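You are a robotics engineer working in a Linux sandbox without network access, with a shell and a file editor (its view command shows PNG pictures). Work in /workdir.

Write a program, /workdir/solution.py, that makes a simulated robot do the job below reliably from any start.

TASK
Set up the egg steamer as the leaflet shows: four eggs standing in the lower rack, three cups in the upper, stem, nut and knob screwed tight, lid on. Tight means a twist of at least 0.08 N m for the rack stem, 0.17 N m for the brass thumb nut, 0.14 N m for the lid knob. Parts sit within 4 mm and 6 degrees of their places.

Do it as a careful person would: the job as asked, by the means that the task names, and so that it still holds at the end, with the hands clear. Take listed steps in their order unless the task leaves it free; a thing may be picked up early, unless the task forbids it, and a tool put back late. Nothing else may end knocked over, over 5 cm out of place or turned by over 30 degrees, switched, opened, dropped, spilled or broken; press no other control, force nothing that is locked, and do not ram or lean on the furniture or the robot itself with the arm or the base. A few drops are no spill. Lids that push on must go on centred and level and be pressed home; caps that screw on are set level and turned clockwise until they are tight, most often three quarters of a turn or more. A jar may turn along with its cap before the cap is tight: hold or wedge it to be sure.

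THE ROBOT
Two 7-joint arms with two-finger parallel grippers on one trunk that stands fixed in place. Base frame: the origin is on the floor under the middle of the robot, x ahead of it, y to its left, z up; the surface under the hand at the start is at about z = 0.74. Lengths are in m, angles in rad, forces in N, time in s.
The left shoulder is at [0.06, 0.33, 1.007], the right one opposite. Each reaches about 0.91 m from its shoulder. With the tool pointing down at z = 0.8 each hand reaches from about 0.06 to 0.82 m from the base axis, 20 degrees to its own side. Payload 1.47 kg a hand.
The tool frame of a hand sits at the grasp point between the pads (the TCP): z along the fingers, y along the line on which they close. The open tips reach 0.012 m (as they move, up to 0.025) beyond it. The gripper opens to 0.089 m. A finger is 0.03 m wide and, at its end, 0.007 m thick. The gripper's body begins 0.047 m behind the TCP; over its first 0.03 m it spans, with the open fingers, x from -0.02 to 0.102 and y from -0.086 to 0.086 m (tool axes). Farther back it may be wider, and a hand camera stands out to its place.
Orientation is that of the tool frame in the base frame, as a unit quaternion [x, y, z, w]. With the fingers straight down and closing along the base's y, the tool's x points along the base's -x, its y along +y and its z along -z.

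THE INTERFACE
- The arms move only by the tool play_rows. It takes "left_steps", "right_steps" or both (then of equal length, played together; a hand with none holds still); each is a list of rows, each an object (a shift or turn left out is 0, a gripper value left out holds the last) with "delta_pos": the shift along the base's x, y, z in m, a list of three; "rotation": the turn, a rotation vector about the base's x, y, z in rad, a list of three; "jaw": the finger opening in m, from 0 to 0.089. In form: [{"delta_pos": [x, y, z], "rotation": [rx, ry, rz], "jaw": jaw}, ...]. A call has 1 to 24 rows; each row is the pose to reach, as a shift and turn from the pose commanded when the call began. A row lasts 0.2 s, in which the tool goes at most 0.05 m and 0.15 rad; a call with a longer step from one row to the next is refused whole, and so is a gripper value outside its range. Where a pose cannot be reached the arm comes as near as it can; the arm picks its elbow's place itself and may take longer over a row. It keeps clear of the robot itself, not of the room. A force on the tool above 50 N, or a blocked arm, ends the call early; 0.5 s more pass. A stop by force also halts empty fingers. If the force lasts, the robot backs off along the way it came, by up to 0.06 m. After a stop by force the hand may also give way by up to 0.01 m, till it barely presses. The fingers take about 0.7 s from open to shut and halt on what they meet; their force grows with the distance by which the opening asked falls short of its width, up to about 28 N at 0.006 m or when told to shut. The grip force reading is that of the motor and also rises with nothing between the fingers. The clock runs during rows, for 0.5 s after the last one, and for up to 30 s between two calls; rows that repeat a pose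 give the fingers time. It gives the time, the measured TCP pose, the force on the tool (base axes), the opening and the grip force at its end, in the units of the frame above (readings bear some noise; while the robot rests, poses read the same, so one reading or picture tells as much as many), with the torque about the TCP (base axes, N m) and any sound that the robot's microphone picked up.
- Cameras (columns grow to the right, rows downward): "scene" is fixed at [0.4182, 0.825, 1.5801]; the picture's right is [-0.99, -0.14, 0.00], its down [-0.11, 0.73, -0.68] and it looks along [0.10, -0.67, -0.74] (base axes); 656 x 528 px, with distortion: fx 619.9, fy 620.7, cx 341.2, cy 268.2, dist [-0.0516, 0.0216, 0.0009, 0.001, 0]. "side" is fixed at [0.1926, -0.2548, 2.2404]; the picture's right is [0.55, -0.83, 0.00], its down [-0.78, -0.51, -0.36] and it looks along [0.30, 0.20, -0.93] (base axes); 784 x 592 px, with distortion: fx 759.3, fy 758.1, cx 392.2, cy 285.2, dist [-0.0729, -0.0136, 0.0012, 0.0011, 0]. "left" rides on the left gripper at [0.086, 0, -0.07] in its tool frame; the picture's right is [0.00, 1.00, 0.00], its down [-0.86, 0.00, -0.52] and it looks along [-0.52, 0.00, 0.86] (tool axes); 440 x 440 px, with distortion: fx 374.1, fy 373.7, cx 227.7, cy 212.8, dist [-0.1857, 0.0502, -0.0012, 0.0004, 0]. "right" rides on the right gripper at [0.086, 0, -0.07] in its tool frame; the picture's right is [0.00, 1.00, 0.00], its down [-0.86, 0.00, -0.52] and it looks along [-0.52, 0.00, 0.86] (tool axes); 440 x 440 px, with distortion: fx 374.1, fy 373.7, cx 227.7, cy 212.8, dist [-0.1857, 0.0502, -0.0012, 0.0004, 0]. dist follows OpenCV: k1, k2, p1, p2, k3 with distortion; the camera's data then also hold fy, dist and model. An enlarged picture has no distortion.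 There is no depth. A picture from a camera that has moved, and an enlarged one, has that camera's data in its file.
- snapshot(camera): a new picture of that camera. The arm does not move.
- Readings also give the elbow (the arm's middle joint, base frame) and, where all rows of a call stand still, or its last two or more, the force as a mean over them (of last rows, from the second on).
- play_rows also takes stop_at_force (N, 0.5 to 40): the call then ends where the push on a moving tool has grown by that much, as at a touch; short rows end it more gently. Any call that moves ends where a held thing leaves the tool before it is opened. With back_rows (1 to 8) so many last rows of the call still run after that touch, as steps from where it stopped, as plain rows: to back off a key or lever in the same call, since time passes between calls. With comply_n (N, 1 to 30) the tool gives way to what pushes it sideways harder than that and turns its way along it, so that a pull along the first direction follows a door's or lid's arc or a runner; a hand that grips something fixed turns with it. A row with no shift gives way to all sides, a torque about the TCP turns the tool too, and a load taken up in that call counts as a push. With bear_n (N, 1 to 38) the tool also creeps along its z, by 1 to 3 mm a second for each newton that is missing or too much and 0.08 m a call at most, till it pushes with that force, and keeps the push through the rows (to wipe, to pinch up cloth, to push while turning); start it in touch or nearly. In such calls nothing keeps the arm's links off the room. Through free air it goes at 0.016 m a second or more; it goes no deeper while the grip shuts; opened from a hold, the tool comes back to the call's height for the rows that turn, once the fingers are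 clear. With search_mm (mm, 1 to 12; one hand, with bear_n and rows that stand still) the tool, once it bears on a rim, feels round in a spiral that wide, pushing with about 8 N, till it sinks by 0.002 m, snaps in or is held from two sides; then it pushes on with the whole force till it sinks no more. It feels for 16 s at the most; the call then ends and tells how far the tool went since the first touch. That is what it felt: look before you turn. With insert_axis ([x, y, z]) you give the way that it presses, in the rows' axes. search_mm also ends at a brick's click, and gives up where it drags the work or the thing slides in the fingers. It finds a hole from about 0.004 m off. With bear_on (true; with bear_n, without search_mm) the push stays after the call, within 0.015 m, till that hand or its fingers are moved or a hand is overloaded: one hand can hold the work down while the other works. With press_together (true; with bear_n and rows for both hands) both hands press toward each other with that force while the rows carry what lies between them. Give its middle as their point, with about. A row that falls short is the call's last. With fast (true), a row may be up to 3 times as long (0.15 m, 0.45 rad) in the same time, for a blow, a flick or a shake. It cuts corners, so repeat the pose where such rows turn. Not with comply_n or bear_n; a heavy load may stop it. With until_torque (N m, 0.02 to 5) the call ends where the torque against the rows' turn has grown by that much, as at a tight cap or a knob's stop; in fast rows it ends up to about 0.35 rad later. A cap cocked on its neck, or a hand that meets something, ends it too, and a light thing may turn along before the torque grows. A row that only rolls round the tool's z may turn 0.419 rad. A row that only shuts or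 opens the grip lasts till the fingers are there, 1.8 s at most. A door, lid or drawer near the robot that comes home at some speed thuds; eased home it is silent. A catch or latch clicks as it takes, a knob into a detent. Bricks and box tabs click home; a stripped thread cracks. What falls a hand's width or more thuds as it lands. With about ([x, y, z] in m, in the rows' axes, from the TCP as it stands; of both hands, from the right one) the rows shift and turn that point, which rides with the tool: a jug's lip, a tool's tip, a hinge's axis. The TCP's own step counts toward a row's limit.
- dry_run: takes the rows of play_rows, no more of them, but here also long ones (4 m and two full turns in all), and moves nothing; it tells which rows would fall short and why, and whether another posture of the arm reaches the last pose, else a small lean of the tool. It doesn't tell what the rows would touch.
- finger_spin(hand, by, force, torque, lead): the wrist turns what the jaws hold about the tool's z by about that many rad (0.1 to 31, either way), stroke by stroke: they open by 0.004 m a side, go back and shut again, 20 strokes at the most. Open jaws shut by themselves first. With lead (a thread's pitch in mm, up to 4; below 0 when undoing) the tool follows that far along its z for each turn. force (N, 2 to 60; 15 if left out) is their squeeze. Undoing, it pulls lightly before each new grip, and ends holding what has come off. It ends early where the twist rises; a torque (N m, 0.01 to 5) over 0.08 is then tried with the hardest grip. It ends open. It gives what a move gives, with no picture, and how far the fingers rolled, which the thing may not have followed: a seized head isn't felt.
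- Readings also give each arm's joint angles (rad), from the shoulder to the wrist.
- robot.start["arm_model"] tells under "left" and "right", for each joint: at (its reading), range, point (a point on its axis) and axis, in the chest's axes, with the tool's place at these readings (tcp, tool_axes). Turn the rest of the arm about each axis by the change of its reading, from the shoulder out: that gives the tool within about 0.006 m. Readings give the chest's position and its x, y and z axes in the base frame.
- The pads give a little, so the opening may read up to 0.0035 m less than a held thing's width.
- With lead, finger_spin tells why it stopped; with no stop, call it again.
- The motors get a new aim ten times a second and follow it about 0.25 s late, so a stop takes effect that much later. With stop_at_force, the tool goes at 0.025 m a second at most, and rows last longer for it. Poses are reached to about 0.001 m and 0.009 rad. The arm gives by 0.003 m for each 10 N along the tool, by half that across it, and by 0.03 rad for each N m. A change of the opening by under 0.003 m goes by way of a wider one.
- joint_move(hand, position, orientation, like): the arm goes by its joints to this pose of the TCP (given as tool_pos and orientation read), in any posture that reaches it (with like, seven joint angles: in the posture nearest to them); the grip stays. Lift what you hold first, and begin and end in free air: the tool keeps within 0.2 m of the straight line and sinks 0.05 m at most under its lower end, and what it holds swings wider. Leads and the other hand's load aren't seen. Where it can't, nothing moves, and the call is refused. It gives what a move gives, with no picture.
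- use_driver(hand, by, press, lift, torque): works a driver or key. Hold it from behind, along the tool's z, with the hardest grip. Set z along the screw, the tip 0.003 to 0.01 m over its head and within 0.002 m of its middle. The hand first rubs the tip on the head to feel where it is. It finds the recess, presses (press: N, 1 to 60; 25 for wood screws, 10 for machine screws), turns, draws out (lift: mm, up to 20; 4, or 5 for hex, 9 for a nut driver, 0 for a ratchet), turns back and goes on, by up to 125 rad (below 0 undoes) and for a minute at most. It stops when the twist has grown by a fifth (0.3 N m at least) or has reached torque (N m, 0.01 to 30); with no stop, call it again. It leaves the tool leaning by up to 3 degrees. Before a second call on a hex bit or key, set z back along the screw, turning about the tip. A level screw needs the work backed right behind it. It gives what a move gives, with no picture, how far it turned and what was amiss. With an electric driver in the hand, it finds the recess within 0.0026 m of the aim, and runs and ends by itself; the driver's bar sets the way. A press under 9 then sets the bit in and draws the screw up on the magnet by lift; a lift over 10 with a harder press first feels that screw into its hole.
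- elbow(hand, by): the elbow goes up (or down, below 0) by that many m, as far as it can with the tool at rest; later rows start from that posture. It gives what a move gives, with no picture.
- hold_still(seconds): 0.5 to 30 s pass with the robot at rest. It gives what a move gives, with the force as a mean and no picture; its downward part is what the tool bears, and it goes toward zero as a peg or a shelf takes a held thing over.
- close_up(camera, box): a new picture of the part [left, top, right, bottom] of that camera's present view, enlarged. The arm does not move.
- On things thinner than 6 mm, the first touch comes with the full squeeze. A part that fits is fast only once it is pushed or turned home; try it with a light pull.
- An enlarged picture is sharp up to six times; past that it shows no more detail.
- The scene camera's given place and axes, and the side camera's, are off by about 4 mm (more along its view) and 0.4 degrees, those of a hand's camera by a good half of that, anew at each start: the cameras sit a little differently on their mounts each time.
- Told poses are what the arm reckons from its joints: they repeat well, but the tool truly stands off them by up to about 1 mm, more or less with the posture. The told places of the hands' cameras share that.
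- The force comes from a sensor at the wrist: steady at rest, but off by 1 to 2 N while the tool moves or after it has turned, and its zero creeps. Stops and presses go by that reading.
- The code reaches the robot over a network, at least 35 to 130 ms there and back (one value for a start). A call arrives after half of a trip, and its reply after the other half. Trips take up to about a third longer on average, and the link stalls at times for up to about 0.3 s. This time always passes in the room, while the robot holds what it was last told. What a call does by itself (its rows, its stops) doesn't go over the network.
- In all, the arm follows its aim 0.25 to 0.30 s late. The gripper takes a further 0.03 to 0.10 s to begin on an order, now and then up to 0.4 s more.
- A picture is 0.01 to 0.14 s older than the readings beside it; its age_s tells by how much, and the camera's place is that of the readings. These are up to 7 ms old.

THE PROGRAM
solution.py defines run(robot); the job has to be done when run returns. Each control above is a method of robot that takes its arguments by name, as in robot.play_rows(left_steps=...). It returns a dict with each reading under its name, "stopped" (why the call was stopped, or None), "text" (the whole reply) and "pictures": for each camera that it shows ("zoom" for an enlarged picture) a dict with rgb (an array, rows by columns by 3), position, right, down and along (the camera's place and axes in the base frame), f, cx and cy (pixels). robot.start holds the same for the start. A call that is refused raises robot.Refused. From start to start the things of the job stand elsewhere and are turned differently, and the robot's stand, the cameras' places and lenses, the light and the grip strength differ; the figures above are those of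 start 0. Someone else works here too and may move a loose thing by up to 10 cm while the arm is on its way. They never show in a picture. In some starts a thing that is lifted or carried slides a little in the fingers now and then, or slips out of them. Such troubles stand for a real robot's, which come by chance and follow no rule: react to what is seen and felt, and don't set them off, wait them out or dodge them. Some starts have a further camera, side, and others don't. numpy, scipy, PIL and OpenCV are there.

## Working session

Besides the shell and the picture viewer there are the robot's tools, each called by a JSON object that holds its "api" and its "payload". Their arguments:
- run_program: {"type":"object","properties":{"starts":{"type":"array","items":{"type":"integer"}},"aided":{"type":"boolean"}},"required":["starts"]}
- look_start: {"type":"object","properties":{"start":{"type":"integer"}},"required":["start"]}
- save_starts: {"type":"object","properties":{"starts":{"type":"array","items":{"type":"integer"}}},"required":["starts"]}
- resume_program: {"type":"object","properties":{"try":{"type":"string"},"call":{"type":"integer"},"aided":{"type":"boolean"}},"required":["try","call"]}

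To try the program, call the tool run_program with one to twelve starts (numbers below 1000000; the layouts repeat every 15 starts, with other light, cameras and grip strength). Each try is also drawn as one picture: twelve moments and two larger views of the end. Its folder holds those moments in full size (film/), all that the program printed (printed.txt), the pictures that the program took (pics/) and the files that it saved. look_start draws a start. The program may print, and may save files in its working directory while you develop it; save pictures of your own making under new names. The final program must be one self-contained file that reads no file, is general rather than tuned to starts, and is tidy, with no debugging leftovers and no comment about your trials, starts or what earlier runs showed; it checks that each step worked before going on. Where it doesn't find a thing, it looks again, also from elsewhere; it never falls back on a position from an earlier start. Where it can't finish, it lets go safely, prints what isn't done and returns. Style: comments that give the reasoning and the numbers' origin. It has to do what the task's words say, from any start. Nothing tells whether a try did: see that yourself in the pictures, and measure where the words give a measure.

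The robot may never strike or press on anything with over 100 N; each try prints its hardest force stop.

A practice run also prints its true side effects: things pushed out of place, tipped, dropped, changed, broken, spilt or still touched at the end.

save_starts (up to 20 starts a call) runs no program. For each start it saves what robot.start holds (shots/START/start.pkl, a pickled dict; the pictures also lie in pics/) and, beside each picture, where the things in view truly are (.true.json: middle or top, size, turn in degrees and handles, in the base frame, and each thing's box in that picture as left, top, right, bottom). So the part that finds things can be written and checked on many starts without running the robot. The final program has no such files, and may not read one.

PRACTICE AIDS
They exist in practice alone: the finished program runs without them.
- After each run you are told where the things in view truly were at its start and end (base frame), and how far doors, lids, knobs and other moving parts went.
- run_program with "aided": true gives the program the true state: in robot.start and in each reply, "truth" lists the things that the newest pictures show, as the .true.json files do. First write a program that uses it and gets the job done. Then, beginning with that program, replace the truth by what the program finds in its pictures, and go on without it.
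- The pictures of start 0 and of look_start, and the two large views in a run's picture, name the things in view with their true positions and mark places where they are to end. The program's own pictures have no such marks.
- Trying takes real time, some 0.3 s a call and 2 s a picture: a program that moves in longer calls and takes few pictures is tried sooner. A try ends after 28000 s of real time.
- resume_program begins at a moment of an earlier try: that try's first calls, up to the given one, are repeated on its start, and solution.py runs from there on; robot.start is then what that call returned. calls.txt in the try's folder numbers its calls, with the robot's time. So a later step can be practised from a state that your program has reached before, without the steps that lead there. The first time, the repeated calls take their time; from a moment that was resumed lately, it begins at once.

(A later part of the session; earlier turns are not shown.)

```bash
cd /workdir; cat dev/src/25_scene.py
```

```text
# ---------------------------------------------------------------------------------------------------------------
# The table: what stands on it, and how high things reach over each spot.
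# ---------------------------------------------------------------------------------------------------------------

TABLE = 0.74
AREA = np.array([[0.2, -0.78], [1.08, 0.78]])  # all that the arms can reach of the table
CELL = 1.5 * MM
MARGINS = np.array([1.5, 3, 4.5, 6, 9, 12, 16.5, 21]) * MM  # kept to the sides, and with each of them, above:
HEADROOMS = np.array([1, 1, 1, 4, 6, 9, 12, 18]) * MM
FOUND, SURE = 0.4, 0.55  # parts score 0.5 to 0.9 where they are, and wood, trays and cloth up to 0.3
NEEDED = {POT: 1, EGG_RACK: 1, CUP_RACK: 1, RING: 1, LID: 1, CUP: 3, EGG: 4, NUT: 1, KNOB: 1, STEM: 1}


def cells(points):
    index = ((points[..., :2] - AREA[0]) / CELL).round().astype(int)
    index = np.clip(index, 0, ((AREA[1] - AREA[0]) / CELL).astype(int))
    return index[..., 0], index[..., 1]


def disc(radius):
    return cv2.getStructuringElement(cv2.MORPH_ELLIPSE, (2 * round(radius / CELL) + 1,) * 2)


class Relief:
    """The height of the highest thing over each spot, and the same with everything widened by each of MARGINS. What is
    above it can always leave straight upward."""

    def __init__(self, heights):
        self.heights = heights
        self.widened = np.array([cv2.dilate(heights, disc(margin)) + np.float32(headroom)
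                                 for margin, headroom in zip(MARGINS, HEADROOMS)])

    def lack(self, points, margins):
        """How much the points must rise to be clear, each by its margin (an index into MARGINS)."""
        return (self.widened[(margins,) + cells(points)] - points[..., 2]).max(-1)


class Scene:
    def __init__(self):
        self.things = []
        self.clutter = np.zeros(((AREA[1] - AREA[0]) / CELL).astype(int) + 1, np.float32)
        self.known = np.zeros(self.clutter.shape, bool)

    def all(self, shape):
        return [thing for thing in self.things if thing.shape is shape]

    def besides(self, *left_out):
        return [thing for thing in self.things if thing not in left_out]

    def floor(self, point):
        on_tray = any(TRAY.covers(tray.pose.into(point)) for tray in self.all(TRAY))
        return TABLE + TRAY_FLOOR * on_tray

    def resting(self, shape, point, tilt=0.0, heading=0.0):
        """The part with its middle over the point, tipped toward `heading`, lying on the table or a tray."""
        if isinstance(shape, Board):
            return upright(np.r_[point[:2], TABLE], heading)
        pose = Pose(np.zeros(3), turn(UP * heading) @ turn([0, tilt, 0]))
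        pose = pose.shifted(np.r_[point[:2], 0] - pose.out(shape.middle))
        return pose.shifted(UP * (self.floor(pose.out(shape.middle)) - shape.lowest(pose)))

    def relief(self, without=(), clutter=1.0):
        heights = TABLE + clutter * self.clutter
        for thing in self.besides(*without):
            points = thing.pose.out(thing.shape.skin(0.8 * CELL))
            points = points[np.argsort(points[:, 2])]
            index = cells(points)
            heights[index] = np.maximum(heights[index], points[:, 2])
        return Relief(heights.astype(np.float32))

    def mark(self, hand):
        """Notes that the lowest of these points of a hand have met something."""
        tips = hand[hand[:, 2] < hand[:, 2].min() + 2 * MM]
        self.clutter[cells(tips)] = tips[:, 2] - TABLE

    def scan(self, shape, views, places, step, tilt, heading):
        """How well the outline matches at each place. It is drawn anew for every 10 cm, as the perspective changes."""
        scores = np.zeros(len(places))
        tiles = (places[:, :2] / max(0.1, shape.radius)).round() @ [1, 100]
        for tile in np.unique(tiles):
            these = tiles == tile
            centre = places[these].mean(0)
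            scores[these] = match(shape, self.resting(shape, centre, tilt, heading), places[these] - centre, views, step,
                                  plain=True)
        return scores

    def taken(self, shape, places):
        """Where the part would stand in something else, or off the table."""
        taken = self.clutter[cells(places)] > (0 if shape is STEM else 0.03)
        for other in self.things:
            if type(other.shape) is type(shape) and (shape, other.shape) != (EGG, EGG_HOLDER):
                taken |= np.linalg.norm((places - other.middle)[:, :2], axis=1) < 0.8 * (shape.radius + other.shape.radius)
            elif other.shape is LEAFLET:
                taken |= LEAFLET.covers(other.pose.into(places))
        return taken

    def tinted(self, shape, views, places, tilt):
        """How much of the part's colour the views show where its top would be at each place, from 0 to 1."""
        tinted = np.zeros(len(places)) if shape.tint else np.ones(len(places))
        for view in views if shape.tint else ():
            pixels = view.project(places + UP * (TABLE + (shape.radius if tilt else 0.7 * shape.height)))
            index = np.clip(pixels, 0, view.size - 1).astype(int)
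            size = min(shape.radius, 0.04) / view.pixel_size(view.on_plane([view.centre], TABLE)[0])
            tint = view.tint(shape.tint) * (view.blocked == 0)
            if shape is STEM and not tilt:  # grey like the trays and seen nearly end on, but it glints
                tint = tint * view.specks(5 * size)
            blurred = cv2.GaussianBlur(tint, (0, 0), 0.4 * size)
            tinted = np.maximum(tinted, blurred[index[:, 1], index[:, 0]] * view.shows(pixels))
        return tinted

    def spots(self, shape, views, count, near=None, lying=False):
        """The `count` likeliest poses of the part, by its outline and by its colour if it has one: anywhere, or within
        16 cm of a point."""
        step = 2.5 * MM if shape.radius < 0.03 else 5 * MM if shape.radius < 0.1 else 10 * MM
        low, high = AREA if near is None else np.clip(near[:2] + [[-0.16], [0.16]], *AREA)
        places = grid(np.arange(low[0], high[0], step), np.arange(low[1], high[1], step), [0.0])
        places = places[~self.taken(shape, places)]
        scores, ways = np.zeros(len(places)), np.zeros((len(places), 2))
        for tilt in [0.0, *shape.rests] if lying else [0.0]:
            tinted = self.tinted(shape, views, places, tilt)
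            these = np.flatnonzero(tinted > 0.4)
            for heading in shape.headings(tilt):
                score = self.scan(shape, views, places[these], step, tilt, heading) * tinted[these]
                ways[these[score > scores[these]]] = tilt, heading
                scores[these] = np.maximum(scores[these], score)
        found = []
        while len(found) < count and scores.any():
            best = scores.argmax()
            found.append(self.resting(shape, places[best], *ways[best]))
            scores[np.linalg.norm(places - places[best], axis=1) < max(0.02, 0.4 * shape.radius)] = 0
        return found

    def standing(self, shape, pose, views, others=(), slack=6 * MM):
        """Fits a part that stands upright within `slack` of the pose."""
        if isinstance(shape, Board):
            return fit(shape, pose, views, (10, 10, 0, 0, 0, 3), others)
        step = max(slack / 5, 1.2 * MM)
        pose = best_match(shape, [pose], grid(span(slack, step), span(slack, step), [0.0]), views, step, others, True)[0]
        give = 2 if shape in (EGG, EGG_RACK) else 0  # these may stand in a holder or on a tray's edge
        thing = fit(shape, pose, views, (4, 4, give, 0, 0, 0), others, plain=True)
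        if shape.folds:
            turns = [thing.pose.turned(turn(UP * yaw)) for yaw in span(np.pi / shape.folds, 4 * DEG)]
            poses = [thing.pose] + best_match(shape, turns, np.zeros((1, 3)), views, 4 * MM, others)
            kept, turned = (fit(shape, pose, views, (2, 2, give, give / 2, give / 2, 3), others) for pose in poses)
            thing = turned if turned.score > kept.score + 0.01 else kept
        return thing

    def fallen(self, shape, point, views, others=()):
        """Fits the part lying near the point in any of the ways that it can. Toppling moves its middle by about as much
        as it is taller than wide."""
        if shape is STEM:  # a rim or a handle would pass for its side
            views = [view.without(others) for view in views]
        poses = [self.resting(shape, point, tilt, heading) for tilt in shape.rests for heading in shape.headings(tilt)]
        shifts = grid(*[span(max(12 * MM, 0.9 * (shape.height - 2 * shape.radius)), 2 * MM)] * 2, [0.0])
        poses = best_match(shape, poses, shifts, showing(views, shape, poses[0], 2), 2 * MM, others, keep=5)
        priors = (4, 4, 3, 15, 15, 15) if shape is EGG else (4, 4, 1, 2, 2, 15)  # only an egg rests at any tilt
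        found = [fit(shape, pose, views, priors, others) for pose in poses]
        for thing in found:
            thing.score *= min(thing.seen / (0.7 * min(len(views), 2)), 1)  # with so much choice, some scrap always fits
        return max(found, key=score_of)

    def posed(self, shape, pose, views, others=(), slack=6 * MM, lying=True):
        """The part as it stands or, if that fits the pictures clearly better, as it lies."""
        thing = self.standing(shape, self.resting(shape, pose.out(shape.middle), 0, pose.yaw), views, others, slack)
        if lying and len(shape.rests) and thing.score < 0.8:
            fallen = self.fallen(shape, pose.out(shape.middle), views, others)
            if fallen.score > thing.score + 0.08 and fallen.pose.tilt > 12 * DEG:
                return fallen
        return thing

    def refit(self, thing, views, others):
        """The thing as close views show it, which is mostly within some millimetres of how it was last seen."""
        shape = thing.shape
        found = self.standing(shape, thing.pose, views, others)
        if shape is EGG or found.pose.tilt > 10 * DEG:
            tipped = fit(shape, found.pose, views, (3, 3, 3, 10, 10, 10), others)
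            found = tipped if tipped.pose.tilt > 3 * DEG or found.pose.tilt > 0 else found
        if found.score < 0.7:
            anew = self.posed(shape, thing.pose, views, others, 15 * MM)
            found = anew if anew.score > found.score + 0.05 else found
        return found

    def block_leaflet(self, views):
        for view, leaflet in itertools.product(views, self.all(LEAFLET)):
            view.block(leaflet.pose.out(LEAFLET.corners))  # it has pictures of the parts on it

    def take_in(self, views, wanted, least=FOUND):
        """Finds the wanted numbers of things, those that fit best first, so that each explains away its likenesses."""
        self.block_leaflet(views)
        found = [self.posed(shape, pose, views, self.things, lying=shape is not STEM) for shape, count in wanted.items()
                 for pose in self.spots(shape, views, count + (9 if shape is STEM else 4))]
        for thing in sorted(found, key=score_of, reverse=True):
            if (thing.score > least and len(self.all(thing.shape)) < wanted[thing.shape]
                    and not self.taken(thing.shape, thing.middle[None])[0]):
                self.things.append(thing)

    def suspects(self, shape, views, near=None):
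        """What may be a missing part, standing or fallen, the likeliest first."""
        self.block_leaflet(views)
        spots = self.spots(shape, [view.without(self.things) for view in views], 8, near, lying=True)
        found = sorted((self.posed(shape, pose, views, self.things) for pose in spots), key=score_of, reverse=True)
        return [thing for k, thing in enumerate(found) if thing.score > 0.25 and not any(map(thing.twin_of, found[:k]))]

    def map_clutter(self, views):
        """What is neither wood nor a known thing is a cloth or the like, or lies beyond the table. A crumpled cloth is
        taken to rise from 10 mm at its hem, as steeply as 1.5 to 1, up to 60 mm."""
        places = grid(*(AREA[0, k] + CELL * np.arange(self.clutter.shape[k]) for k in (0, 1)), [TABLE + 0.01])
        seen, wooden = np.zeros((2, len(places)), bool)
        for view in views:
            pixels = view.project(places)
            index = np.clip(pixels, 0, view.size - 1).astype(int)
            off = view.chroma[index[:, 1], index[:, 0]] - view.wood
            seen |= view.shows(pixels)
            wooden |= view.shows(pixels) & (off.sum(1) > -0.28)  # yellow and brown things count as wood here
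        self.known = seen.reshape(self.clutter.shape)
        strange = (seen & ~wooden).reshape(self.clutter.shape) & (self.relief(clutter=0).widened[5] < TABLE + HEADROOMS[5] + MM)
        strange = cv2.morphologyEx(strange.astype(np.uint8), cv2.MORPH_CLOSE, disc(4 * MM))
        _, labels = cv2.connectedComponents(cv2.morphologyEx(strange, cv2.MORPH_OPEN, disc(7 * MM)))
        inside = cv2.distanceTransform((labels > 0).astype(np.uint8), cv2.DIST_L2, 3) * CELL
        large = np.unique(labels[inside > 0.022])  # wider than the knob
        self.clutter = np.minimum(0.01 + 1.5 * inside, 0.06).astype(np.float32) * np.isin(labels, large)

    def survey(self, views):
        """Takes in the whole table. Gives the corrected mounts of the cameras."""
        self.take_in(views, {TRAY: 2, LEAFLET: 1}, 0.3)
        self.take_in(views, {shape: count for shape, count in NEEDED.items() if shape.radius > 0.05})
        mounts = align(views, [thing for thing in self.things if thing.shape in NEEDED])
        self.map_clutter(views)
        self.take_in(views, {CUP: 3, EGG: 4, NUT: 1, KNOB: 1, EGG_HOLDER: 4})
        self.take_in(views, {STEM: 1}, 0.2)  # it is only some pixels wide from there, and a close look will tell
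        return mounts
```

```bash
cd /workdir; cat dev/src/30_arm.py dev/src/35_plan.py
```

```text
# ---------------------------------------------------------------------------------------------------------------
# The arms.
# ---------------------------------------------------------------------------------------------------------------

class Setback(Exception):
    """A step went wrong in a way that a fresh look and another go may mend."""


class Failure(Exception):
    """The job can't be finished."""


OPEN = 0.089
ROW_SHIFT, ROW_TURN = 0.047, 0.14  # a little under what a row may do
# Where a hand's camera sits on the tool, as the robot's description gives it.
CAMERA = Pose([0.0857, 0, -0.0699],
              Rotation.from_matrix([[0, -0.8557, -0.5175], [1, 0, 0], [0, -0.5175, 0.8557]]).as_matrix())
STRAIGHT_DOWN = np.arcsin(0.5175)  # with this lean of the tool its camera looks straight down


def tool_axes(heading, lean=0.0):
    """The tool pointing down with its camera toward `heading`, then leaning its fingers that way."""
    return turn(UP * heading) @ turn([0, -lean, 0]) @ np.diag([1.0, -1.0, -1.0])


def tool_heading(pose):
    return heading_of((swing(pose.axis, -UP) @ pose.R)[:, 0])


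def tip_reach(width):
    """How far the fingertips stand beyond the TCP. They swing on links 55 mm long, which lie 35.5 mm out and 42 mm
    forward when the hand is open and the tips 12 mm beyond it."""
    return 0.012 + np.sqrt(0.055 ** 2 - (0.0355 - (OPEN - width) / 2) ** 2) - 0.042


class Pads:
    """The edges of the two pads that the hand's camera sees sharply: their tips and their far sides."""
    middle = np.zeros(3)

    def __init__(self, width):
        tip, sides = tip_reach(width), (-width / 2, width / 2)
        self.points = np.array([[x * MM, y, tip - 1 * MM] for y in sides for x in np.linspace(-10, 10, 14)]
                               + [[-15 * MM, y, tip - z * MM] for y in sides for z in np.linspace(6, 28, 14)])

    def edges(self, *_):
        return self.points, np.repeat(np.eye(3)[[0, 2]], 28, 0)


class Arm:
    def __init__(self, robot, side):
        self.robot, self.side, self.sign = robot, side, 1 if side == "left" else -1
        start = robot.start
        chest = Pose(start["chest position"], np.transpose(start["chest axes"]))
        self.shoulder = chest.out(start["arm_model"][side]["point"][1])
        self.mount, self.wood, self.parked = Pose(np.zeros(3)), None, False
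        self.load = self.plan = None  # what it holds, posed in the tool's frame, and the plan by which it took that
        self.read(start)

    def read(self, reply):
        def reading(name):
            return np.array(reply[f"{self.side}_{name}"], float)

        self.pose = Pose(reading("tool_pos"), Rotation.from_quat(reading("orientation")).as_matrix())
        self.force, self.torque, self.joints = reading("force"), reading("ft_torque"), reading("joint angles")
        self.width, self.squeeze = float(reading("gripper_width")), float(reading("gripper_force"))
        self.elbow = reading("elbow")
        return reply

    def call(self, control, **arguments):
        try:
            return self.read(getattr(self.robot, control)(**arguments))
        except self.robot.Refused as refusal:
            raise Setback(f"{control} was refused: {refusal}") from refusal

    def bearing(self, point):
        return heading_of(point - self.shoulder)

    def posture(self, pose):
        """With the elbow up: the stretch from shoulder to wrist, and about the angles of the last three joints (twist,
        bend, roll). By the arm model the wrist lies 247 mm behind the TCP and 76 mm beside the tool's axis, the links
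        span 298 and 351 mm, and the forearm's axis dips 0.22 rad below its link."""
        way = pose.out([0, 0, -0.247]) - self.shoulder
        way -= 0.076 * unit(way - (way @ pose.axis) * pose.axis)
        stretch, bearing = np.linalg.norm(way), heading_of(way)
        dip = np.arccos(min((stretch ** 2 + 0.351 ** 2 - 0.298 ** 2) / (2 * 0.351 * stretch), 1))
        dip += 0.22 - np.arcsin(way[2] / stretch)
        x, y, z = (np.cos(dip) * level(bearing) - np.sin(dip) * UP) @ pose.R
        hinge = unit(pose.R @ [y, -x, 0])
        return stretch, np.arccos(np.clip(hinge @ level(bearing + np.pi / 2), -1, 1)), np.arccos(z), np.arctan2(y, x)

    def roll(self, pose):
        """Zero with the camera turned away from the shoulder, and growing anticlockwise."""
        return self.posture(pose)[3]

    def sweep(self, a, b):
        """The move from a to b as a function of its share. The hand turns the way round that its last joint can, and
        keeps its lean relative to itself, so a thing that is upright at both ends is upright between them."""
        change = tool_heading(b) - tool_heading(a)
        rough = self.roll(b) - self.roll(a) + self.bearing(b.p) - self.bearing(a.p)
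        change = rough + wrap(change - rough)
        unturned = b.turned(turn(-UP * change))
        return lambda share: a.toward(unturned, share).turned(turn(UP * change * share))

    def paced(self, a, b, shift=ROW_SHIFT):
        """The rows' poses from a to b. The first and last steps are halved, which eases the start and the stop."""
        sweep, count = self.sweep(a, b), 1
        while True:
            shares = np.r_[0, (np.arange(count - 1) + 0.5) / max(count - 1, 1), 1]
            poses = [sweep(share) for share in shares]
            size = max(max(np.linalg.norm(q.p - p.p) / shift, np.linalg.norm(turn_of(q.R @ p.R.T)) / ROW_TURN)
                       for p, q in zip(poses, poses[1:]))
            if size <= 1:
                return poses[1:]
            count = max(count + 1, int((count - 1) * size))

    def rows(self, poses, jaw=None):
        return [{"delta_pos": (pose.p - self.pose.p).tolist(), "rotation": turn_of(pose.R @ self.pose.R.T).tolist(),
                 **({} if jaw is None else {"jaw": float(np.clip(jaw, 0, OPEN))})} for pose in poses]

    def play(self, rows, **options):
        return self.call("play_rows", **{self.side + "_steps": rows}, **options)

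    def move(self, *stops, jaw=None, shift=ROW_SHIFT, **options):
        """Goes through the poses. Gives why it was stopped, or None."""
        poses = [pose for a, b in zip((self.pose,) + stops, stops) for pose in self.paced(a, b, shift)]
        while True:
            stopped = self.play(self.rows(poses[:24], jaw), **options)["stopped"]
            if not stopped and self.off(poses[:24][-1]) > 1.5 * MM:  # the reading may come before it has settled
                self.call("hold_still", seconds=0.5)
            if stopped or len(poses) <= 24:
                return stopped
            poses = self.paced(self.pose, poses[24], shift) + poses[25:]

    def grip(self, width):
        self.play([{"jaw": float(np.clip(width, 0, OPEN))}])

    def lower(self, goal, entry, force):
        """Goes down till it touches, 4 mm past the goal at most, and gives how far above the goal that was. A stop takes
        a quarter of a second, so the rows shorten to 2 mm where the parts begin to engage and to 1 mm at the end."""
        now = self.pose.p[2] - goal.p[2]
        heights = np.r_[np.arange(now - 0.04, entry + 4 * MM, -0.04), np.arange(entry + 4 * MM, 3.5 * MM, -2 * MM),
                        np.arange(3, -5, -1) * MM]
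        poses = [goal.shifted(UP * height) for height in heights if height < now]
        while poses and not self.play(self.rows(poses[:24]), stop_at_force=force)["stopped"]:
            poses = poses[24:]
        return self.pose.p[2] - goal.p[2]

    def off(self, pose):
        """How far the tool is from the pose; 1 degree counts as 1 mm."""
        return max(np.linalg.norm(pose.p - self.pose.p), np.linalg.norm(turn_of(pose.R @ self.pose.R.T)) * MM / DEG)

    def unfold(self, pose):
        """Goes by the joints into the plain posture, elbow up and wrist straight, which has room to all sides."""
        like = [-self.bearing(pose.p), 0, 0, 2.0, 0, 1.2, 0]
        self.call("joint_move", hand=self.side, position=pose.p.tolist(), like=like,
                  orientation=Rotation.from_matrix(pose.R).as_quat().tolist())

    def raise_elbow(self):
        """Turns of the hand swing the elbow aside, where it stays, and more turns would take it to the wall."""
        aside = (self.elbow - self.shoulder) @ level(self.bearing(self.pose.out([0, 0, -0.247])) + np.pi / 2)
        if abs(aside) > 0.07:
            self.call("elbow", hand=self.side, by=0.2)

    def grips(self, shape):
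        """Whether the opening is that of the part. The pads give by up to 3.5 mm, and nothing is thinner than the ring."""
        return max(shape.grip.width - 3.5 * MM, 1 * MM) < self.width < shape.grip.width + 3 * MM

    def view_of(self, picture):
        """The picture's own place for the camera wanders by a millimetre with the posture, the tool's reading does not;
        its axes are the finer ones. So the camera is hung on the tool's place and the picture's axes."""
        view = View(picture, self.wood)
        view.side = self.side
        view.tool = Pose(self.pose.p, view.told.R @ CAMERA.R.T)
        view.told = view.tool @ CAMERA
        view.camera = view.told @ self.mount
        return view

    def look(self):
        view = self.view_of(self.robot.snapshot(camera=self.side)["pictures"][self.side])
        for box, _ in finger_boxes(self.width):
            view.block(view.tool.out(grid(*(box + np.sign(box - box[:, ::-1]) * MM))))
        return view

    def calibrate(self, picture):
        """The camera sits some millimetres off its nominal place. The pads are at a known place in the tool, so their
        edges in one picture with the hand open tell by how much."""
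        view, pads = self.view_of(picture), Pads(self.width)
        edges = Edges(view, pads, view.tool, 30)
        trials = np.array(list(itertools.product(np.arange(-8, 8.1, 0.75), np.arange(-6, 6.1, 0.4),
                                                 np.arange(-11, 11.1, 0.75)))) * MM @ CAMERA.R
        slopes = np.stack([edges.moved(view.tool, view.told @ Pose(1e-4 * way)) for way in np.eye(3)], 1) / 1e-4
        table = edges.support(np.arange(-30, 30.1, 0.5)[:, None] * np.ones(edges.count), 1.5)
        index = np.clip(((trials @ slopes.T + 30) * 2).round().astype(int), 0, 120)
        self.mount = Pose(trials[table[index, np.arange(edges.count)].mean(1).argmax()])
        for reach, widths in ((5, (2, 2, 1.5)), (3, (1, 1, 0.8))):
            view.camera = view.told @ self.mount
            edges = Edges(view, pads, view.tool, reach)
            self.mount = settle(lambda mount: [(edges, edges.moved(view.tool, view.told @ mount))], self.mount,
                                lambda mount, step: mount.shifted(step), np.full(3, 5 * MM), widths)[0]
# ---------------------------------------------------------------------------------------------------------------
# Choosing how to hold a part: the same hold has to fit where it lies and where it goes.
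# ---------------------------------------------------------------------------------------------------------------

GAPS = np.array([3.5, 6, 10]) * MM  # between a pad and the part, where it is tight, fair and roomy
WIDE = len(MARGINS) - 1
HEADINGS = np.arange(24) * np.pi / 12
LONGEST, MOST_ROLL = 0.638, 2.65  # a little short of the straight arm and of the last joint's stops


def finger_boxes(width):
    """Pad, rib and three steps of the links, as ranges along the tool's axes (mm; out from the pad's face and back from
    its tip), each with the index of its margin. They are measured in pictures that one hand took of the other."""
    half, tip = width / 2 / MM, tip_reach(width) / MM
    finger = [((-15, 15), (0, 7), (-38, 0), 0), ((-8.5, 8.5), (7, 14), (-40, -11), 0), ((-16, 16), (0, 24), (-53, -40), 2),
              ((-16, 16), (0, 38), (-66, -53), 2), ((-16, 16), (0, min(52, 86 - half)), (-85, -66), 2)]
    return [(np.array([x, side * np.add(y, half), np.add(z, tip)]) * MM, margin)
            for x, y, z, margin in finger for side in (-1, 1)]


# The palm, the body, its plug, the camera with its strut, the flange, and the wrist, which may bulge to any side.
BODY_BOXES = [(np.array(box) * MM, margin) for *box, margin in (
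    ((-22, 28), (-52, 52), (-80, -47), 3), ((-37, 37), (-52, 52), (-148, -80), 3), ((-55, -32), (-16, 16), (-118, -80), 3),
    ((73, 107), (-14, 14), (-98, -63), 3), ((28, 73), (-12, 12), (-98, -66), 3), ((-38, 38), (-38, 38), (-178, -148), 4),
    ((-90, 90), (-90, 90), (-240, -235), 5))]


@functools.lru_cache(None)
def hand_points(*widths):
    """Points on the hand at these openings, and their margins. They lie closely enough that no wall, widened by that
    margin, slips between them."""
    points, margins = [], []
    for box, margin in BODY_BOXES + [box for width in widths for box in finger_boxes(width)]:
        counts = np.ceil(np.abs(box[:, 1] - box[:, 0]) / (2 * MARGINS[margin] + 2 * MM)).astype(int) + 1
        filled = grid(*(np.linspace(*ends, count) for ends, count in zip(box, counts)))
        points.append(filled[np.isclose(filled[..., None], box).any((1, 2))])
        margins.append(np.full(len(points[-1]), margin))
    return np.vstack(points), np.concatenate(margins)


def room(tools, width, relief):
    """For each pose of the tool: the index of the widest of GAPS by which it can open there, or -1. The margins grow
    with the gap."""
    result = np.full(len(tools), -1)
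    for index, gap in enumerate(GAPS):
        points, margins = hand_points(width, width + 2 * gap)
        for k in np.flatnonzero(result == index - 1):
            result[k] += relief.lack(tools[k].out(points), margins + index) <= 0
    return result


def strain(arm, tool):
    """How awkward the pose is for this arm, where 1 is about as bad as 15 degrees of lean; infinite if it can't, or would
    come near the other hand. A nearly straight wrist whips round at small moves, and a wrist far out to the side takes
    the arm toward the wall."""
    stretch, twist, bend, roll = arm.posture(tool)
    stretch = max(stretch, arm.posture(tool.shifted(0.08 * UP))[0])  # it has to come from above
    across, outside = -arm.sign * tool.p[1], arm.sign * tool.out([0, 0, -0.247])[1]
    if stretch > LONGEST or across > 0.2 or abs(roll) > MOST_ROLL or twist > 2:
        return np.inf
    return (ramp(stretch, LONGEST - 0.025, LONGEST) + 3 * ramp(-stretch, -0.3, -0.15) + 4 * ramp(-bend, -0.4, -0.1)
            + 2 * ramp(across, 0, 0.2) + 5 * ramp(outside, 0.48, 0.58) + 0.15 * roll ** 2
            + angle_between(tool.axis, -UP) / (15 * DEG) + 10 * abs(tool.R[2, 1]))


def costs(arms, tools, width, relief):
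    """For each arm and pose of the tool its cost, and for each pose its gap."""
    cost = np.array([[strain(arm, tool) for tool in tools] for arm in arms])
    fits, usable = np.full(len(tools), -1), np.flatnonzero(np.isfinite(cost).any(0))
    fits[usable] = room([tools[k] for k in usable], width, relief)
    return cost + np.array([3, 1, 0, np.inf])[fits], GAPS[fits]


class Place:
    """Where a part goes: `offset` in the frame of the thing that it is `on`, and turned by `yaw` against that thing.
    `entry` is how many mm higher it begins to engage, and `thread` how many of these are left to the thread."""

    def __init__(self, on, offset, entry=0.0, thread=0.0, yaw=0.0):
        self.on, self.offset, self.yaw = on, np.array(offset), yaw
        self.entry, self.thread = entry * MM, thread * MM

    @property
    def pose(self):
        return upright(self.on.pose.out(self.offset), self.on.pose.yaw + self.yaw)

    def skew(self, shape, pose):
        """By how much a part with this pose is turned against the place. Only a rack's holes show that."""
        return wrap(pose.yaw - self.pose.yaw, 2 * np.pi / shape.folds) if shape.folds else 0.0


class Plan:
    """An arm, and its tool's poses and the pads' gaps for taking the thing and for setting it down at the place."""

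    def __init__(self, cost, arm, thing, place, tools, gaps):
        self.cost, self.arm, self.thing, self.place = cost, arm, thing, place
        self.take, self.put = tools
        self.take_opening, self.put_opening = thing.shape.grip.width + 2 * np.array(gaps)
        self.held = self.take.inverse() @ thing.pose
        self.aim = self.put @ self.held
        self.rest = self.aim.p - place.pose.p  # zero unless it is left tipped


def holds(shape, leans, offsets=(0,)):
    """The ways to hold the upright part, the best first: their cost, lean, and the tool's pose in the part's frame. A
    leaning pad's lower corner would hit the ground, so the part may be held some mm toward that corner: the offsets."""
    grip, found = shape.grip, []
    for lean, offset, (rank, depth), wall in itertools.product(leans, offsets, enumerate(grip.depths),
                                                               {grip.wall, -grip.wall}):
        axes = tool_axes(0, lean)
        tool = Pose([0, wall, grip.height] - axes @ [-np.sign(lean) * offset * MM, 0, tip_reach(grip.width) - depth], axes)
        if (lean or not offset) and tool.out(hand_points(grip.width)[0])[:, 2].min() >= grip.floor:
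            found.append((0.7 * rank + (offset / 7) ** 2, lean, tool))
    return sorted(found, key=lambda hold: hold[0] + abs(hold[1]) / (15 * DEG))


def tilts_left(thing, lean):
    """How a hold with this lean may leave the thing at a stop. The tool can lean only so far there, so a fallen thing may
    be left partly righted if it rights itself from that or stays so, as an egg does; or it is laid down as it lay."""
    shape, tilt = thing.shape, thing.pose.tilt
    safe = np.inf if shape is EGG else 0.6 * np.arctan(2 * shape.outline[1, 0] / shape.height)
    lefts = {lean - np.clip(lean, low * DEG, 52.5 * DEG) for low in (-30, -45)}
    lefts = [left for left in lefts if not left or abs(left) < min(safe, tilt - 30 * DEG)]
    return lefts + [np.sign(lean) * tilt] if tilt > 45 * DEG > abs(abs(lean) - tilt) else lefts


def plan_move(arms, thing, place, relief, final, limit=np.inf):
    """The cheapest way, if it costs less than `limit`, to take the thing and set it down at the place."""
    shape, best = thing.shape, None
    frame = Pose(thing.pose.p, swing(UP, thing.pose.axis) @ turn(UP * heading_of(thing.pose.axis)))
    goal = upright(place.pose.p, frame.yaw + place.pose.yaw - thing.pose.yaw)
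    shifts = np.arange(len(HEADINGS))
    barred = np.where((shifts - shifts[:, None]) * shape.folds % len(HEADINGS), np.inf, 0)  # a rack's holes have places
    leans = span(37.5 * DEG, 7.5 * DEG)[1:] if final else span(52.5 * DEG + thing.pose.tilt, 7.5 * DEG)
    for hold_cost, lean, hold in holds(shape, leans, (0, 5, 9, -5, -9) if thing.pose.tilt > 45 * DEG else (0, 5, 9)):
        for left in [0.0] if final else tilts_left(thing, lean):
            base = hold_cost + abs(left) / (5 * DEG)
            if base + abs(lean - left) / (15 * DEG) >= limit:
                continue
            takes = [frame @ upright([0, 0, 0], heading) @ hold for heading in HEADINGS]
            take_cost, take_gaps = costs(arms, takes, shape.grip.width, relief)
            if base + take_cost.min() >= limit:
                continue
            tipped = Pose(np.zeros(3)).turned(turn([0, left, 0]), shape.middle)
            aims = [goal @ upright(-UP * shape.lowest(tipped), heading) @ tipped for heading in HEADINGS]
            put_cost, put_gaps = costs(arms, [aim @ hold for aim in aims], shape.grip.width, relief)
            # What is left tipped is righted most easily with its top toward the shoulder.
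            put_cost += [[3 * aim.axis @ level(arm.bearing(goal.p)) + 3 * abs(np.sin(left)) for aim in aims] for arm in arms]
            total = base + take_cost[:, :, None] + put_cost[:, None, :] + barred
            total += np.array([0.5 * arm.parked for arm in arms])[:, None, None]
            a, i, j = np.unravel_index(total.argmin(), total.shape)
            if total[a, i, j] < limit:
                limit = total[a, i, j]
                best = Plan(limit, arms[a], thing, place, (takes[i], aims[j] @ hold), (take_gaps[i], put_gaps[j]))
    return best
```

```bash
cd /workdir; sed -n 1,290p dev/src/40_job.py
```

```text
# ---------------------------------------------------------------------------------------------------------------
# The job.
# ---------------------------------------------------------------------------------------------------------------

CRUISE = TABLE + 0.09  # above the tallest loose thing, wherever someone may have put it
LIFT = 0.07  # a part goes straight up this far, off its peg or stud and clear of its neighbours
# A chamfer takes a part from about 1.5 mm off, so these tries leave no gap out to 5 mm.
POKES = [np.zeros(3)] + [radius * MM * level(heading * DEG) for radius, step in ((2, 60), (4, 40))
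                         for heading in np.arange(0, 360, step)]
TIGHT = {STEM: 0.08, NUT: 0.17, KNOB: 0.14}
SEATED, FIRM = 0.06, 0.24  # N m. A thread runs at 0.04 at most, so FIRM is enough for all three.
# Pushes to try while tightening, in N. Steel on steel holds about 0.016 N m for each, and the pads bear some 20 N in all.
PUSHES = {STEM: (7, 10, 5), NUT: (10, 13, 8, 15), KNOB: (12, 15, 10, 17)}


def viewpoint(point, distance, axes):
    """The tool's pose that has the point in the middle of its camera's picture."""
    return Pose(point - axes @ (CAMERA.p + distance * CAMERA.axis), axes)


class Job:
    def __init__(self, robot):
        self.arms = [Arm(robot, side) for side in ("left", "right")]
        for arm in self.arms:
            arm.calibrate(robot.start["pictures"][arm.side])
        self.scene = Scene()
        self.built = []  # the pot, and all that has its place in it
        self.tight = []
        self.lost = {}  # for a kind of part: the one that has gone missing, as it was last seen

    # Moving -----------------------------------------------------------------------------------------------------

    def carried(self, arm, opening):
        """Points on the hand and its load, in the tool's frame."""
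        points = hand_points(round(arm.width, 2), round(opening, 2))[0]
        return np.vstack([points, arm.load.pose.out(arm.load.shape.skin(0.01))]) if arm.load else points

    def go(self, arm, *stops, **options):
        stopped = arm.move(*stops, **options)
        if stopped:
            raise Setback(stopped)

    def travel(self, arm, goal, opening=None):
        """Goes to the goal, or as far above it as is clear of everything. It leaves straight upward and flies no higher
        than it must, so that what slips doesn't fall far."""
        relief, points = self.scene.relief(), self.carried(arm, opening or arm.width)
        path = [arm.pose] + arm.paced(arm.pose, goal, 0.04)
        needed = np.array([pose.p[2] + relief.lack(pose.out(points), WIDE) for pose in path])
        needed += 0.02 if arm.load else 0  # it may slide down in the fingers
        for k, pose in enumerate(path):
            if min(np.linalg.norm((pose.p - end.p)[:2]) for end in (arm.pose, goal)) > 0.06:
                needed[k] = max(needed[k], pose.p[2] + CRUISE - pose.out(points)[:, 2].min())
        end = goal.shifted(UP * max(needed[-1] - goal.p[2], 0))
        needed = np.max([needed, np.r_[needed[1:], 0], np.r_[0, needed[:-1]]], 0)
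        needed = np.minimum(np.maximum.accumulate(needed), np.maximum.accumulate(needed[::-1])[::-1])
        path = [pose.shifted(UP * max(height - pose.p[2], 0)) for pose, height in zip(path, needed)]
        arm.parked = False
        if path[0].p[2] > arm.pose.p[2] + 3 * MM:
            self.go(arm, path[0], shift=0.02)
        self.go(arm, *path[1:], end, jaw=opening)
        arm.raise_elbow()
        if arm.off(end) > 2 * MM:
            self.go(arm, end)
        if arm.off(end) > 3 * MM:
            raise Setback(f"the {arm.side} arm falls short")

    def station(self, arm):
        """Where an idle hand waits, out of the other's way."""
        return Pose([0.50, arm.sign * 0.33, 1.0], tool_axes(arm.sign * 110 * DEG, -25 * DEG))

    def other(self, arm):
        return self.arms[1 - self.arms.index(arm)]

    def park(self, arm):
        if not arm.parked:
            self.travel(arm, self.station(arm), OPEN)
            if abs(arm.joints[2]) > 1.5 or arm.joints[5] < 0:  # the shoulder or the wrist has gone over
                arm.unfold(self.station(arm))
            arm.parked = True

    # Looking ----------------------------------------------------------------------------------------------------

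    def overview(self, shift=0.0):
        """Pictures of the whole table from 0.4 m above it, each hand taking its own side."""
        views = []
        for arm in self.arms:
            for k, (x, y, lean) in enumerate(((0.50, 0.45, 22), (0.62, 0.42, 43), (0.62, 0.14, 43), (0.50, 0.09, 22),
                                              (0.54, 0.27, 22))):
                pose = Pose([x + shift, arm.sign * (y - shift), 1.075], tool_axes(0, lean * DEG))
                if k == 0 and not arm.parked:
                    arm.unfold(pose)
                else:
                    self.go(arm, pose, jaw=OPEN)
                views.append(arm.look())
            self.go(arm, self.station(arm))
            arm.parked = True
            views.append(arm.look())
        return views

    def survey(self):
        views = self.overview()
        mounts = self.scene.survey(views)
        for arm in self.arms:
            arm.mount = mounts[arm.side]
            arm.wood = np.median([view.wood for view in views if view.side == arm.side], 0)
        pot = self.find(POT)
        pot.pose = upright(pot.pose.p, wrap(pot.pose.yaw, np.pi))
        self.built.append(pot)

    def look_at(self, arm, thing, like, views=(), distance=None):
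        """A close view of the thing with the tool turned about `like` that, and from another side than `views`."""
        self.park(self.other(arm))
        relief, shape, points = self.scene.relief(), thing.shape, self.carried(arm, OPEN)
        others = [other for other in self.scene.things if other.apart(thing) < 0.2 and not other.twin_of(thing)]
        top = thing.pose.out(shape.skin(shape.radius / 2))
        top = top[top[:, 2] > thing.middle[2]]

        def cost(pose):
            sight = pose.R @ CAMERA.axis
            alike = sum(10 * ramp(-angle_between(sight, view.camera.axis), -40 * DEG, -20 * DEG) for view in views)
            twist = arm.posture(pose)[1]  # twisting the forearm swings the elbow out
            return 0.3 * strain(arm, pose) + twist + np.linalg.norm(turn_of(pose.R @ like.T)) + alike

        def hindrance(pose):
            hidden = np.any([other.shape.hides(other.pose.into(top), other.pose.into(pose.out(CAMERA.p)))
                             for other in others], 0) if shape.radius < 0.05 else 0
            return 4 * np.mean(hidden) + max(relief.lack(pose.out(points), WIDE), 0) / 0.01

        poses = [viewpoint(thing.middle, distance or 0.15 + 1.3 * shape.radius, tool_axes(heading, lean * DEG))
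                 for heading in HEADINGS for lean in (0, 15, 30, 45)]
        poses = sorted(((cost(pose), pose) for pose in poses), key=lambda pair: pair[0])[:24]
        self.travel(arm, min(poses, key=lambda pair: pair[0] + hindrance(pair[1]))[1], OPEN)
        return arm.look()

    def nearest(self, thing):
        return self.arms[int(thing.middle[1] < 0)]

    def look_round(self, thing):
        """Two views of all that lies within some 15 cm of the thing."""
        arm, views = self.nearest(thing), []
        for _ in range(2):
            views.append(self.look_at(arm, thing, tool_axes(arm.bearing(thing.middle), STRAIGHT_DOWN), views, 0.34))
        return views

    def find(self, shape):
        """A loose part of this kind. One that has gone missing is sought where it was last seen, then everywhere."""
        if shape in self.lost:
            lost = self.lost.pop(shape)
            self.seek(shape, self.look_round(lost), lost.middle)
        for shift in (0.04, -0.03, None):
            loose = [thing for thing in self.scene.all(shape) if thing not in self.built]
            if loose:
                return min(loose, key=lambda thing: thing.pose.tilt + sum(map(thing.apart, self.built[:1])))
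            if shift is None:
                raise Failure(f"the {shape.name} is nowhere to be seen")
            for arm in self.arms:
                self.park(arm)
            self.seek(shape, self.overview(shift))

    def seek(self, shape, views, near=None):
        """Looks closely at what may be the missing part, till it is."""
        for thing in self.scene.suspects(shape, views, near)[:3]:
            self.scene.things.append(thing)
            if self.confirm(self.nearest(thing), thing):
                return
            self.scene.things.remove(thing)

    def lose(self, thing):
        self.lost[thing.shape] = Thing(thing.shape, self.scene.resting(thing.shape, thing.middle))
        self.scene.things = self.scene.besides(thing)

    def follow_pot(self):
        """Finds the pot again after someone has moved it. What is in it has gone along."""
        pot, views = self.built[0], self.look_round(self.built[0])
        found = max((self.scene.standing(POT, pose, views) for pose in self.scene.spots(POT, views, [], 4, pot.middle)),
                    key=score_of, default=Thing(POT, pot.pose))
        if found.score > FOUND:
            moved = upright(found.pose.p, pot.pose.yaw + wrap(found.pose.yaw - pot.pose.yaw, np.pi)) @ pot.pose.inverse()
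            for thing in self.built:
                thing.pose = moved @ thing.pose

    def confirm(self, arm, thing, like=None):
        """Looks closely where the thing is thought to be. If it is there, puts its pose right and gives the views."""
        like = tool_axes(arm.bearing(thing.middle)) if like is None else like
        views, others = [self.look_at(arm, thing, like)], self.scene.besides(thing)
        found = self.scene.refit(thing, views, others)
        if thing.shape is EGG or found.pose.tilt > 10 * DEG or found.score < SURE:
            guess = found if found.score > FOUND else thing
            views.append(self.look_at(arm, guess, like, views))
            found = self.scene.refit(guess, views, others)
        if found.score < FOUND:
            return []
        thing.pose, thing.score = found.pose, found.score
        return views

    def examine(self, arm, thing, like=None):
        views = self.confirm(arm, thing, like)
        if not views:
            self.follow_pot() if thing in self.built else self.lose(thing)
            raise Setback(f"the {thing.shape.name} isn't where it was")
        return views

    def check_hold(self, arm, view):
        """The pads centre a part between them, so the picture has only to tell where it sits along them. That shows
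        well across the line of sight, and not along it: a small shift is put down to the take, and a large one to a
        slide up or down, unless another way fits clearly better."""
        shape, pose, closing = arm.load.shape, view.tool @ arm.load.pose, view.tool.R[:, 1]
        turned = [pose.turned(turn(closing * angle), view.tool.p) for angle in span(18 * DEG, 3 * DEG)]

        def fitted(pose, way, priors):
            way = unit(way - (way @ closing) * closing)
            return fit(shape, pose, [view], priors, axes=np.transpose([way, closing, np.cross(way, closing)]))

        def slid(aside):
            shifts = grid(span(aside * MM, 1.5 * MM), span(0.02, 1.5 * MM)) @ [np.cross(closing, UP), UP]
            return max((fitted(pose, UP, (3, 0.7, aside / 5, 0.7, 3, 0.7))
                        for pose in best_match(shape, turned, shifts, [view], 1.5 * MM, keep=3)), key=score_of)

        across = np.cross(closing, pose.out(UP * shape.grip.height) - view.camera.p)
        kept, plumb, any_way = fitted(pose, across, (1.5, 0.7, 0, 0.5, 0.7, 0.5)), slid(0), slid(15)
        plumb.score += 0.05 if np.linalg.norm(kept.middle - pose.out(shape.middle)) > 2 * MM else -0.1
        any_way.score -= 0.15
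        found = max(kept, plumb, any_way, key=score_of)
        if found.score < 0.25:
            raise Setback(f"the {shape.name} isn't in the hand as it should be")
        arm.load.pose = view.tool.inverse() @ found.pose

    def misfit(self, arm, thing, place):
        """Looks how far the part is off its place, as a share of the 4 mm and 6 degrees that the task allows."""
        views, shape = self.examine(arm, thing, arm.pose.R), thing.shape
        if shape.radius > 0.05:
            thing.pose = fit(shape, thing.pose, views, (2, 2, 1, 2, 2, 1), self.scene.besides(thing)).pose
            self.recheck(place.on, views)
        off = np.linalg.norm((thing.middle - place.pose.out(shape.middle))[:2])
        return max(off / (4 * MM), max(thing.pose.tilt, abs(place.skew(shape, thing.pose))) / (6 * DEG))

    def recheck(self, thing, views, held=()):
        """Puts right, by a millimetre or two, a thing that the views show in part."""
        found = fit(thing.shape, thing.pose, views, (2, 2, 0, 0, 0, 1), self.scene.besides(thing) + list(held))
        if found.score > FOUND:
            thing.pose = found.pose

    # Handling ---------------------------------------------------------------------------------------------------

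    def stops(self, thing, relief):
        """Places to stand the thing for a better hold: a free holder for an egg, else the bare table near the robot."""
        holders = [Place(holder, UP * 3 * MM) for holder in self.scene.all(EGG_HOLDER) if thing.shape is EGG
                   and all(egg.apart(holder) > 0.03 for egg in self.scene.all(EGG))]
        bare = (relief.heights < TABLE + MM) & self.scene.known
        clear = cv2.distanceTransform(bare.astype(np.uint8), cv2.DIST_L2, 3) * CELL - thing.shape.radius
        spots = grid(np.arange(0.34, 0.7, 0.01), span(0.5, 0.01), [TABLE])
        spots = spots[clear[cells(spots)] > 0.015]
        merit = np.minimum(clear[cells(spots)], 0.05) - 0.05 * np.linalg.norm(spots - self.built[0].pose.p, axis=1)
        merit -= 0.02 * np.linalg.norm(spots - thing.middle, axis=1)
        return holders + [Place(Thing(None, Pose(spot)), np.zeros(3)) for spot in spots[np.argsort(-merit)[:1]]]

    def choose(self, thing, place, handled):
        """The plan for the thing: straight to its place or, where that is far more awkward, to a stop on the way. A cloth
        is soft and its height is a guess, so the hand may come closer to it if nothing else will do."""
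        for clutter in (1.0, 0.5, 0.1):
            relief = self.scene.relief([thing], clutter)
            plan = plan_move(self.arms, thing, place, relief, True)
            if not plan or (plan.cost > 6 and not handled):
                for stop in self.stops(thing, relief):
                    first = plan_move(self.arms, thing, stop, relief, False, plan.cost - 3.5 if plan else np.inf)
                    if first and (not plan or plan_move(self.arms, Thing(thing.shape, first.aim), place, relief, True,
                                                        plan.cost - 2)):
                        return first
            if plan:
                return plan
        self.examine(self.nearest(thing), thing)  # it may not be as it seemed
        raise Setback(f"no hold for the {thing.shape.name}")

    def clasp(self, arm, shape, opening):
        """Shuts the fingers on a part. An egg gets about 15 N, as 5 mm less is asked than its width reads."""
        arm.grip(shape.grip.width - 6.5 * MM if shape.grip.gentle else 0)
        if not arm.grips(shape):
            arm.grip(max(opening, arm.width + 4 * MM))
            raise Setback(f"the fingers missed the {shape.name}")

    def take(self, plan, wary):
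        arm, thing = plan.arm, plan.thing
        self.park(self.other(arm))
        self.travel(arm, plan.take, plan.take_opening)
        found = fit(thing.shape, thing.pose, [arm.look()], (3, 3, 0, 0, 0, 0), self.scene.besides(thing))
        if wary and (found.score < 0.2 or found.apart(thing) > 4 * MM):
            raise Setback(f"the {thing.shape.name} has moved")
        if arm.move(plan.take, stop_at_force=3):
            self.scene.mark(arm.pose.out(hand_points(arm.width)[0]))
            raise Setback(f"the fingers met something beside the {thing.shape.name}")
```

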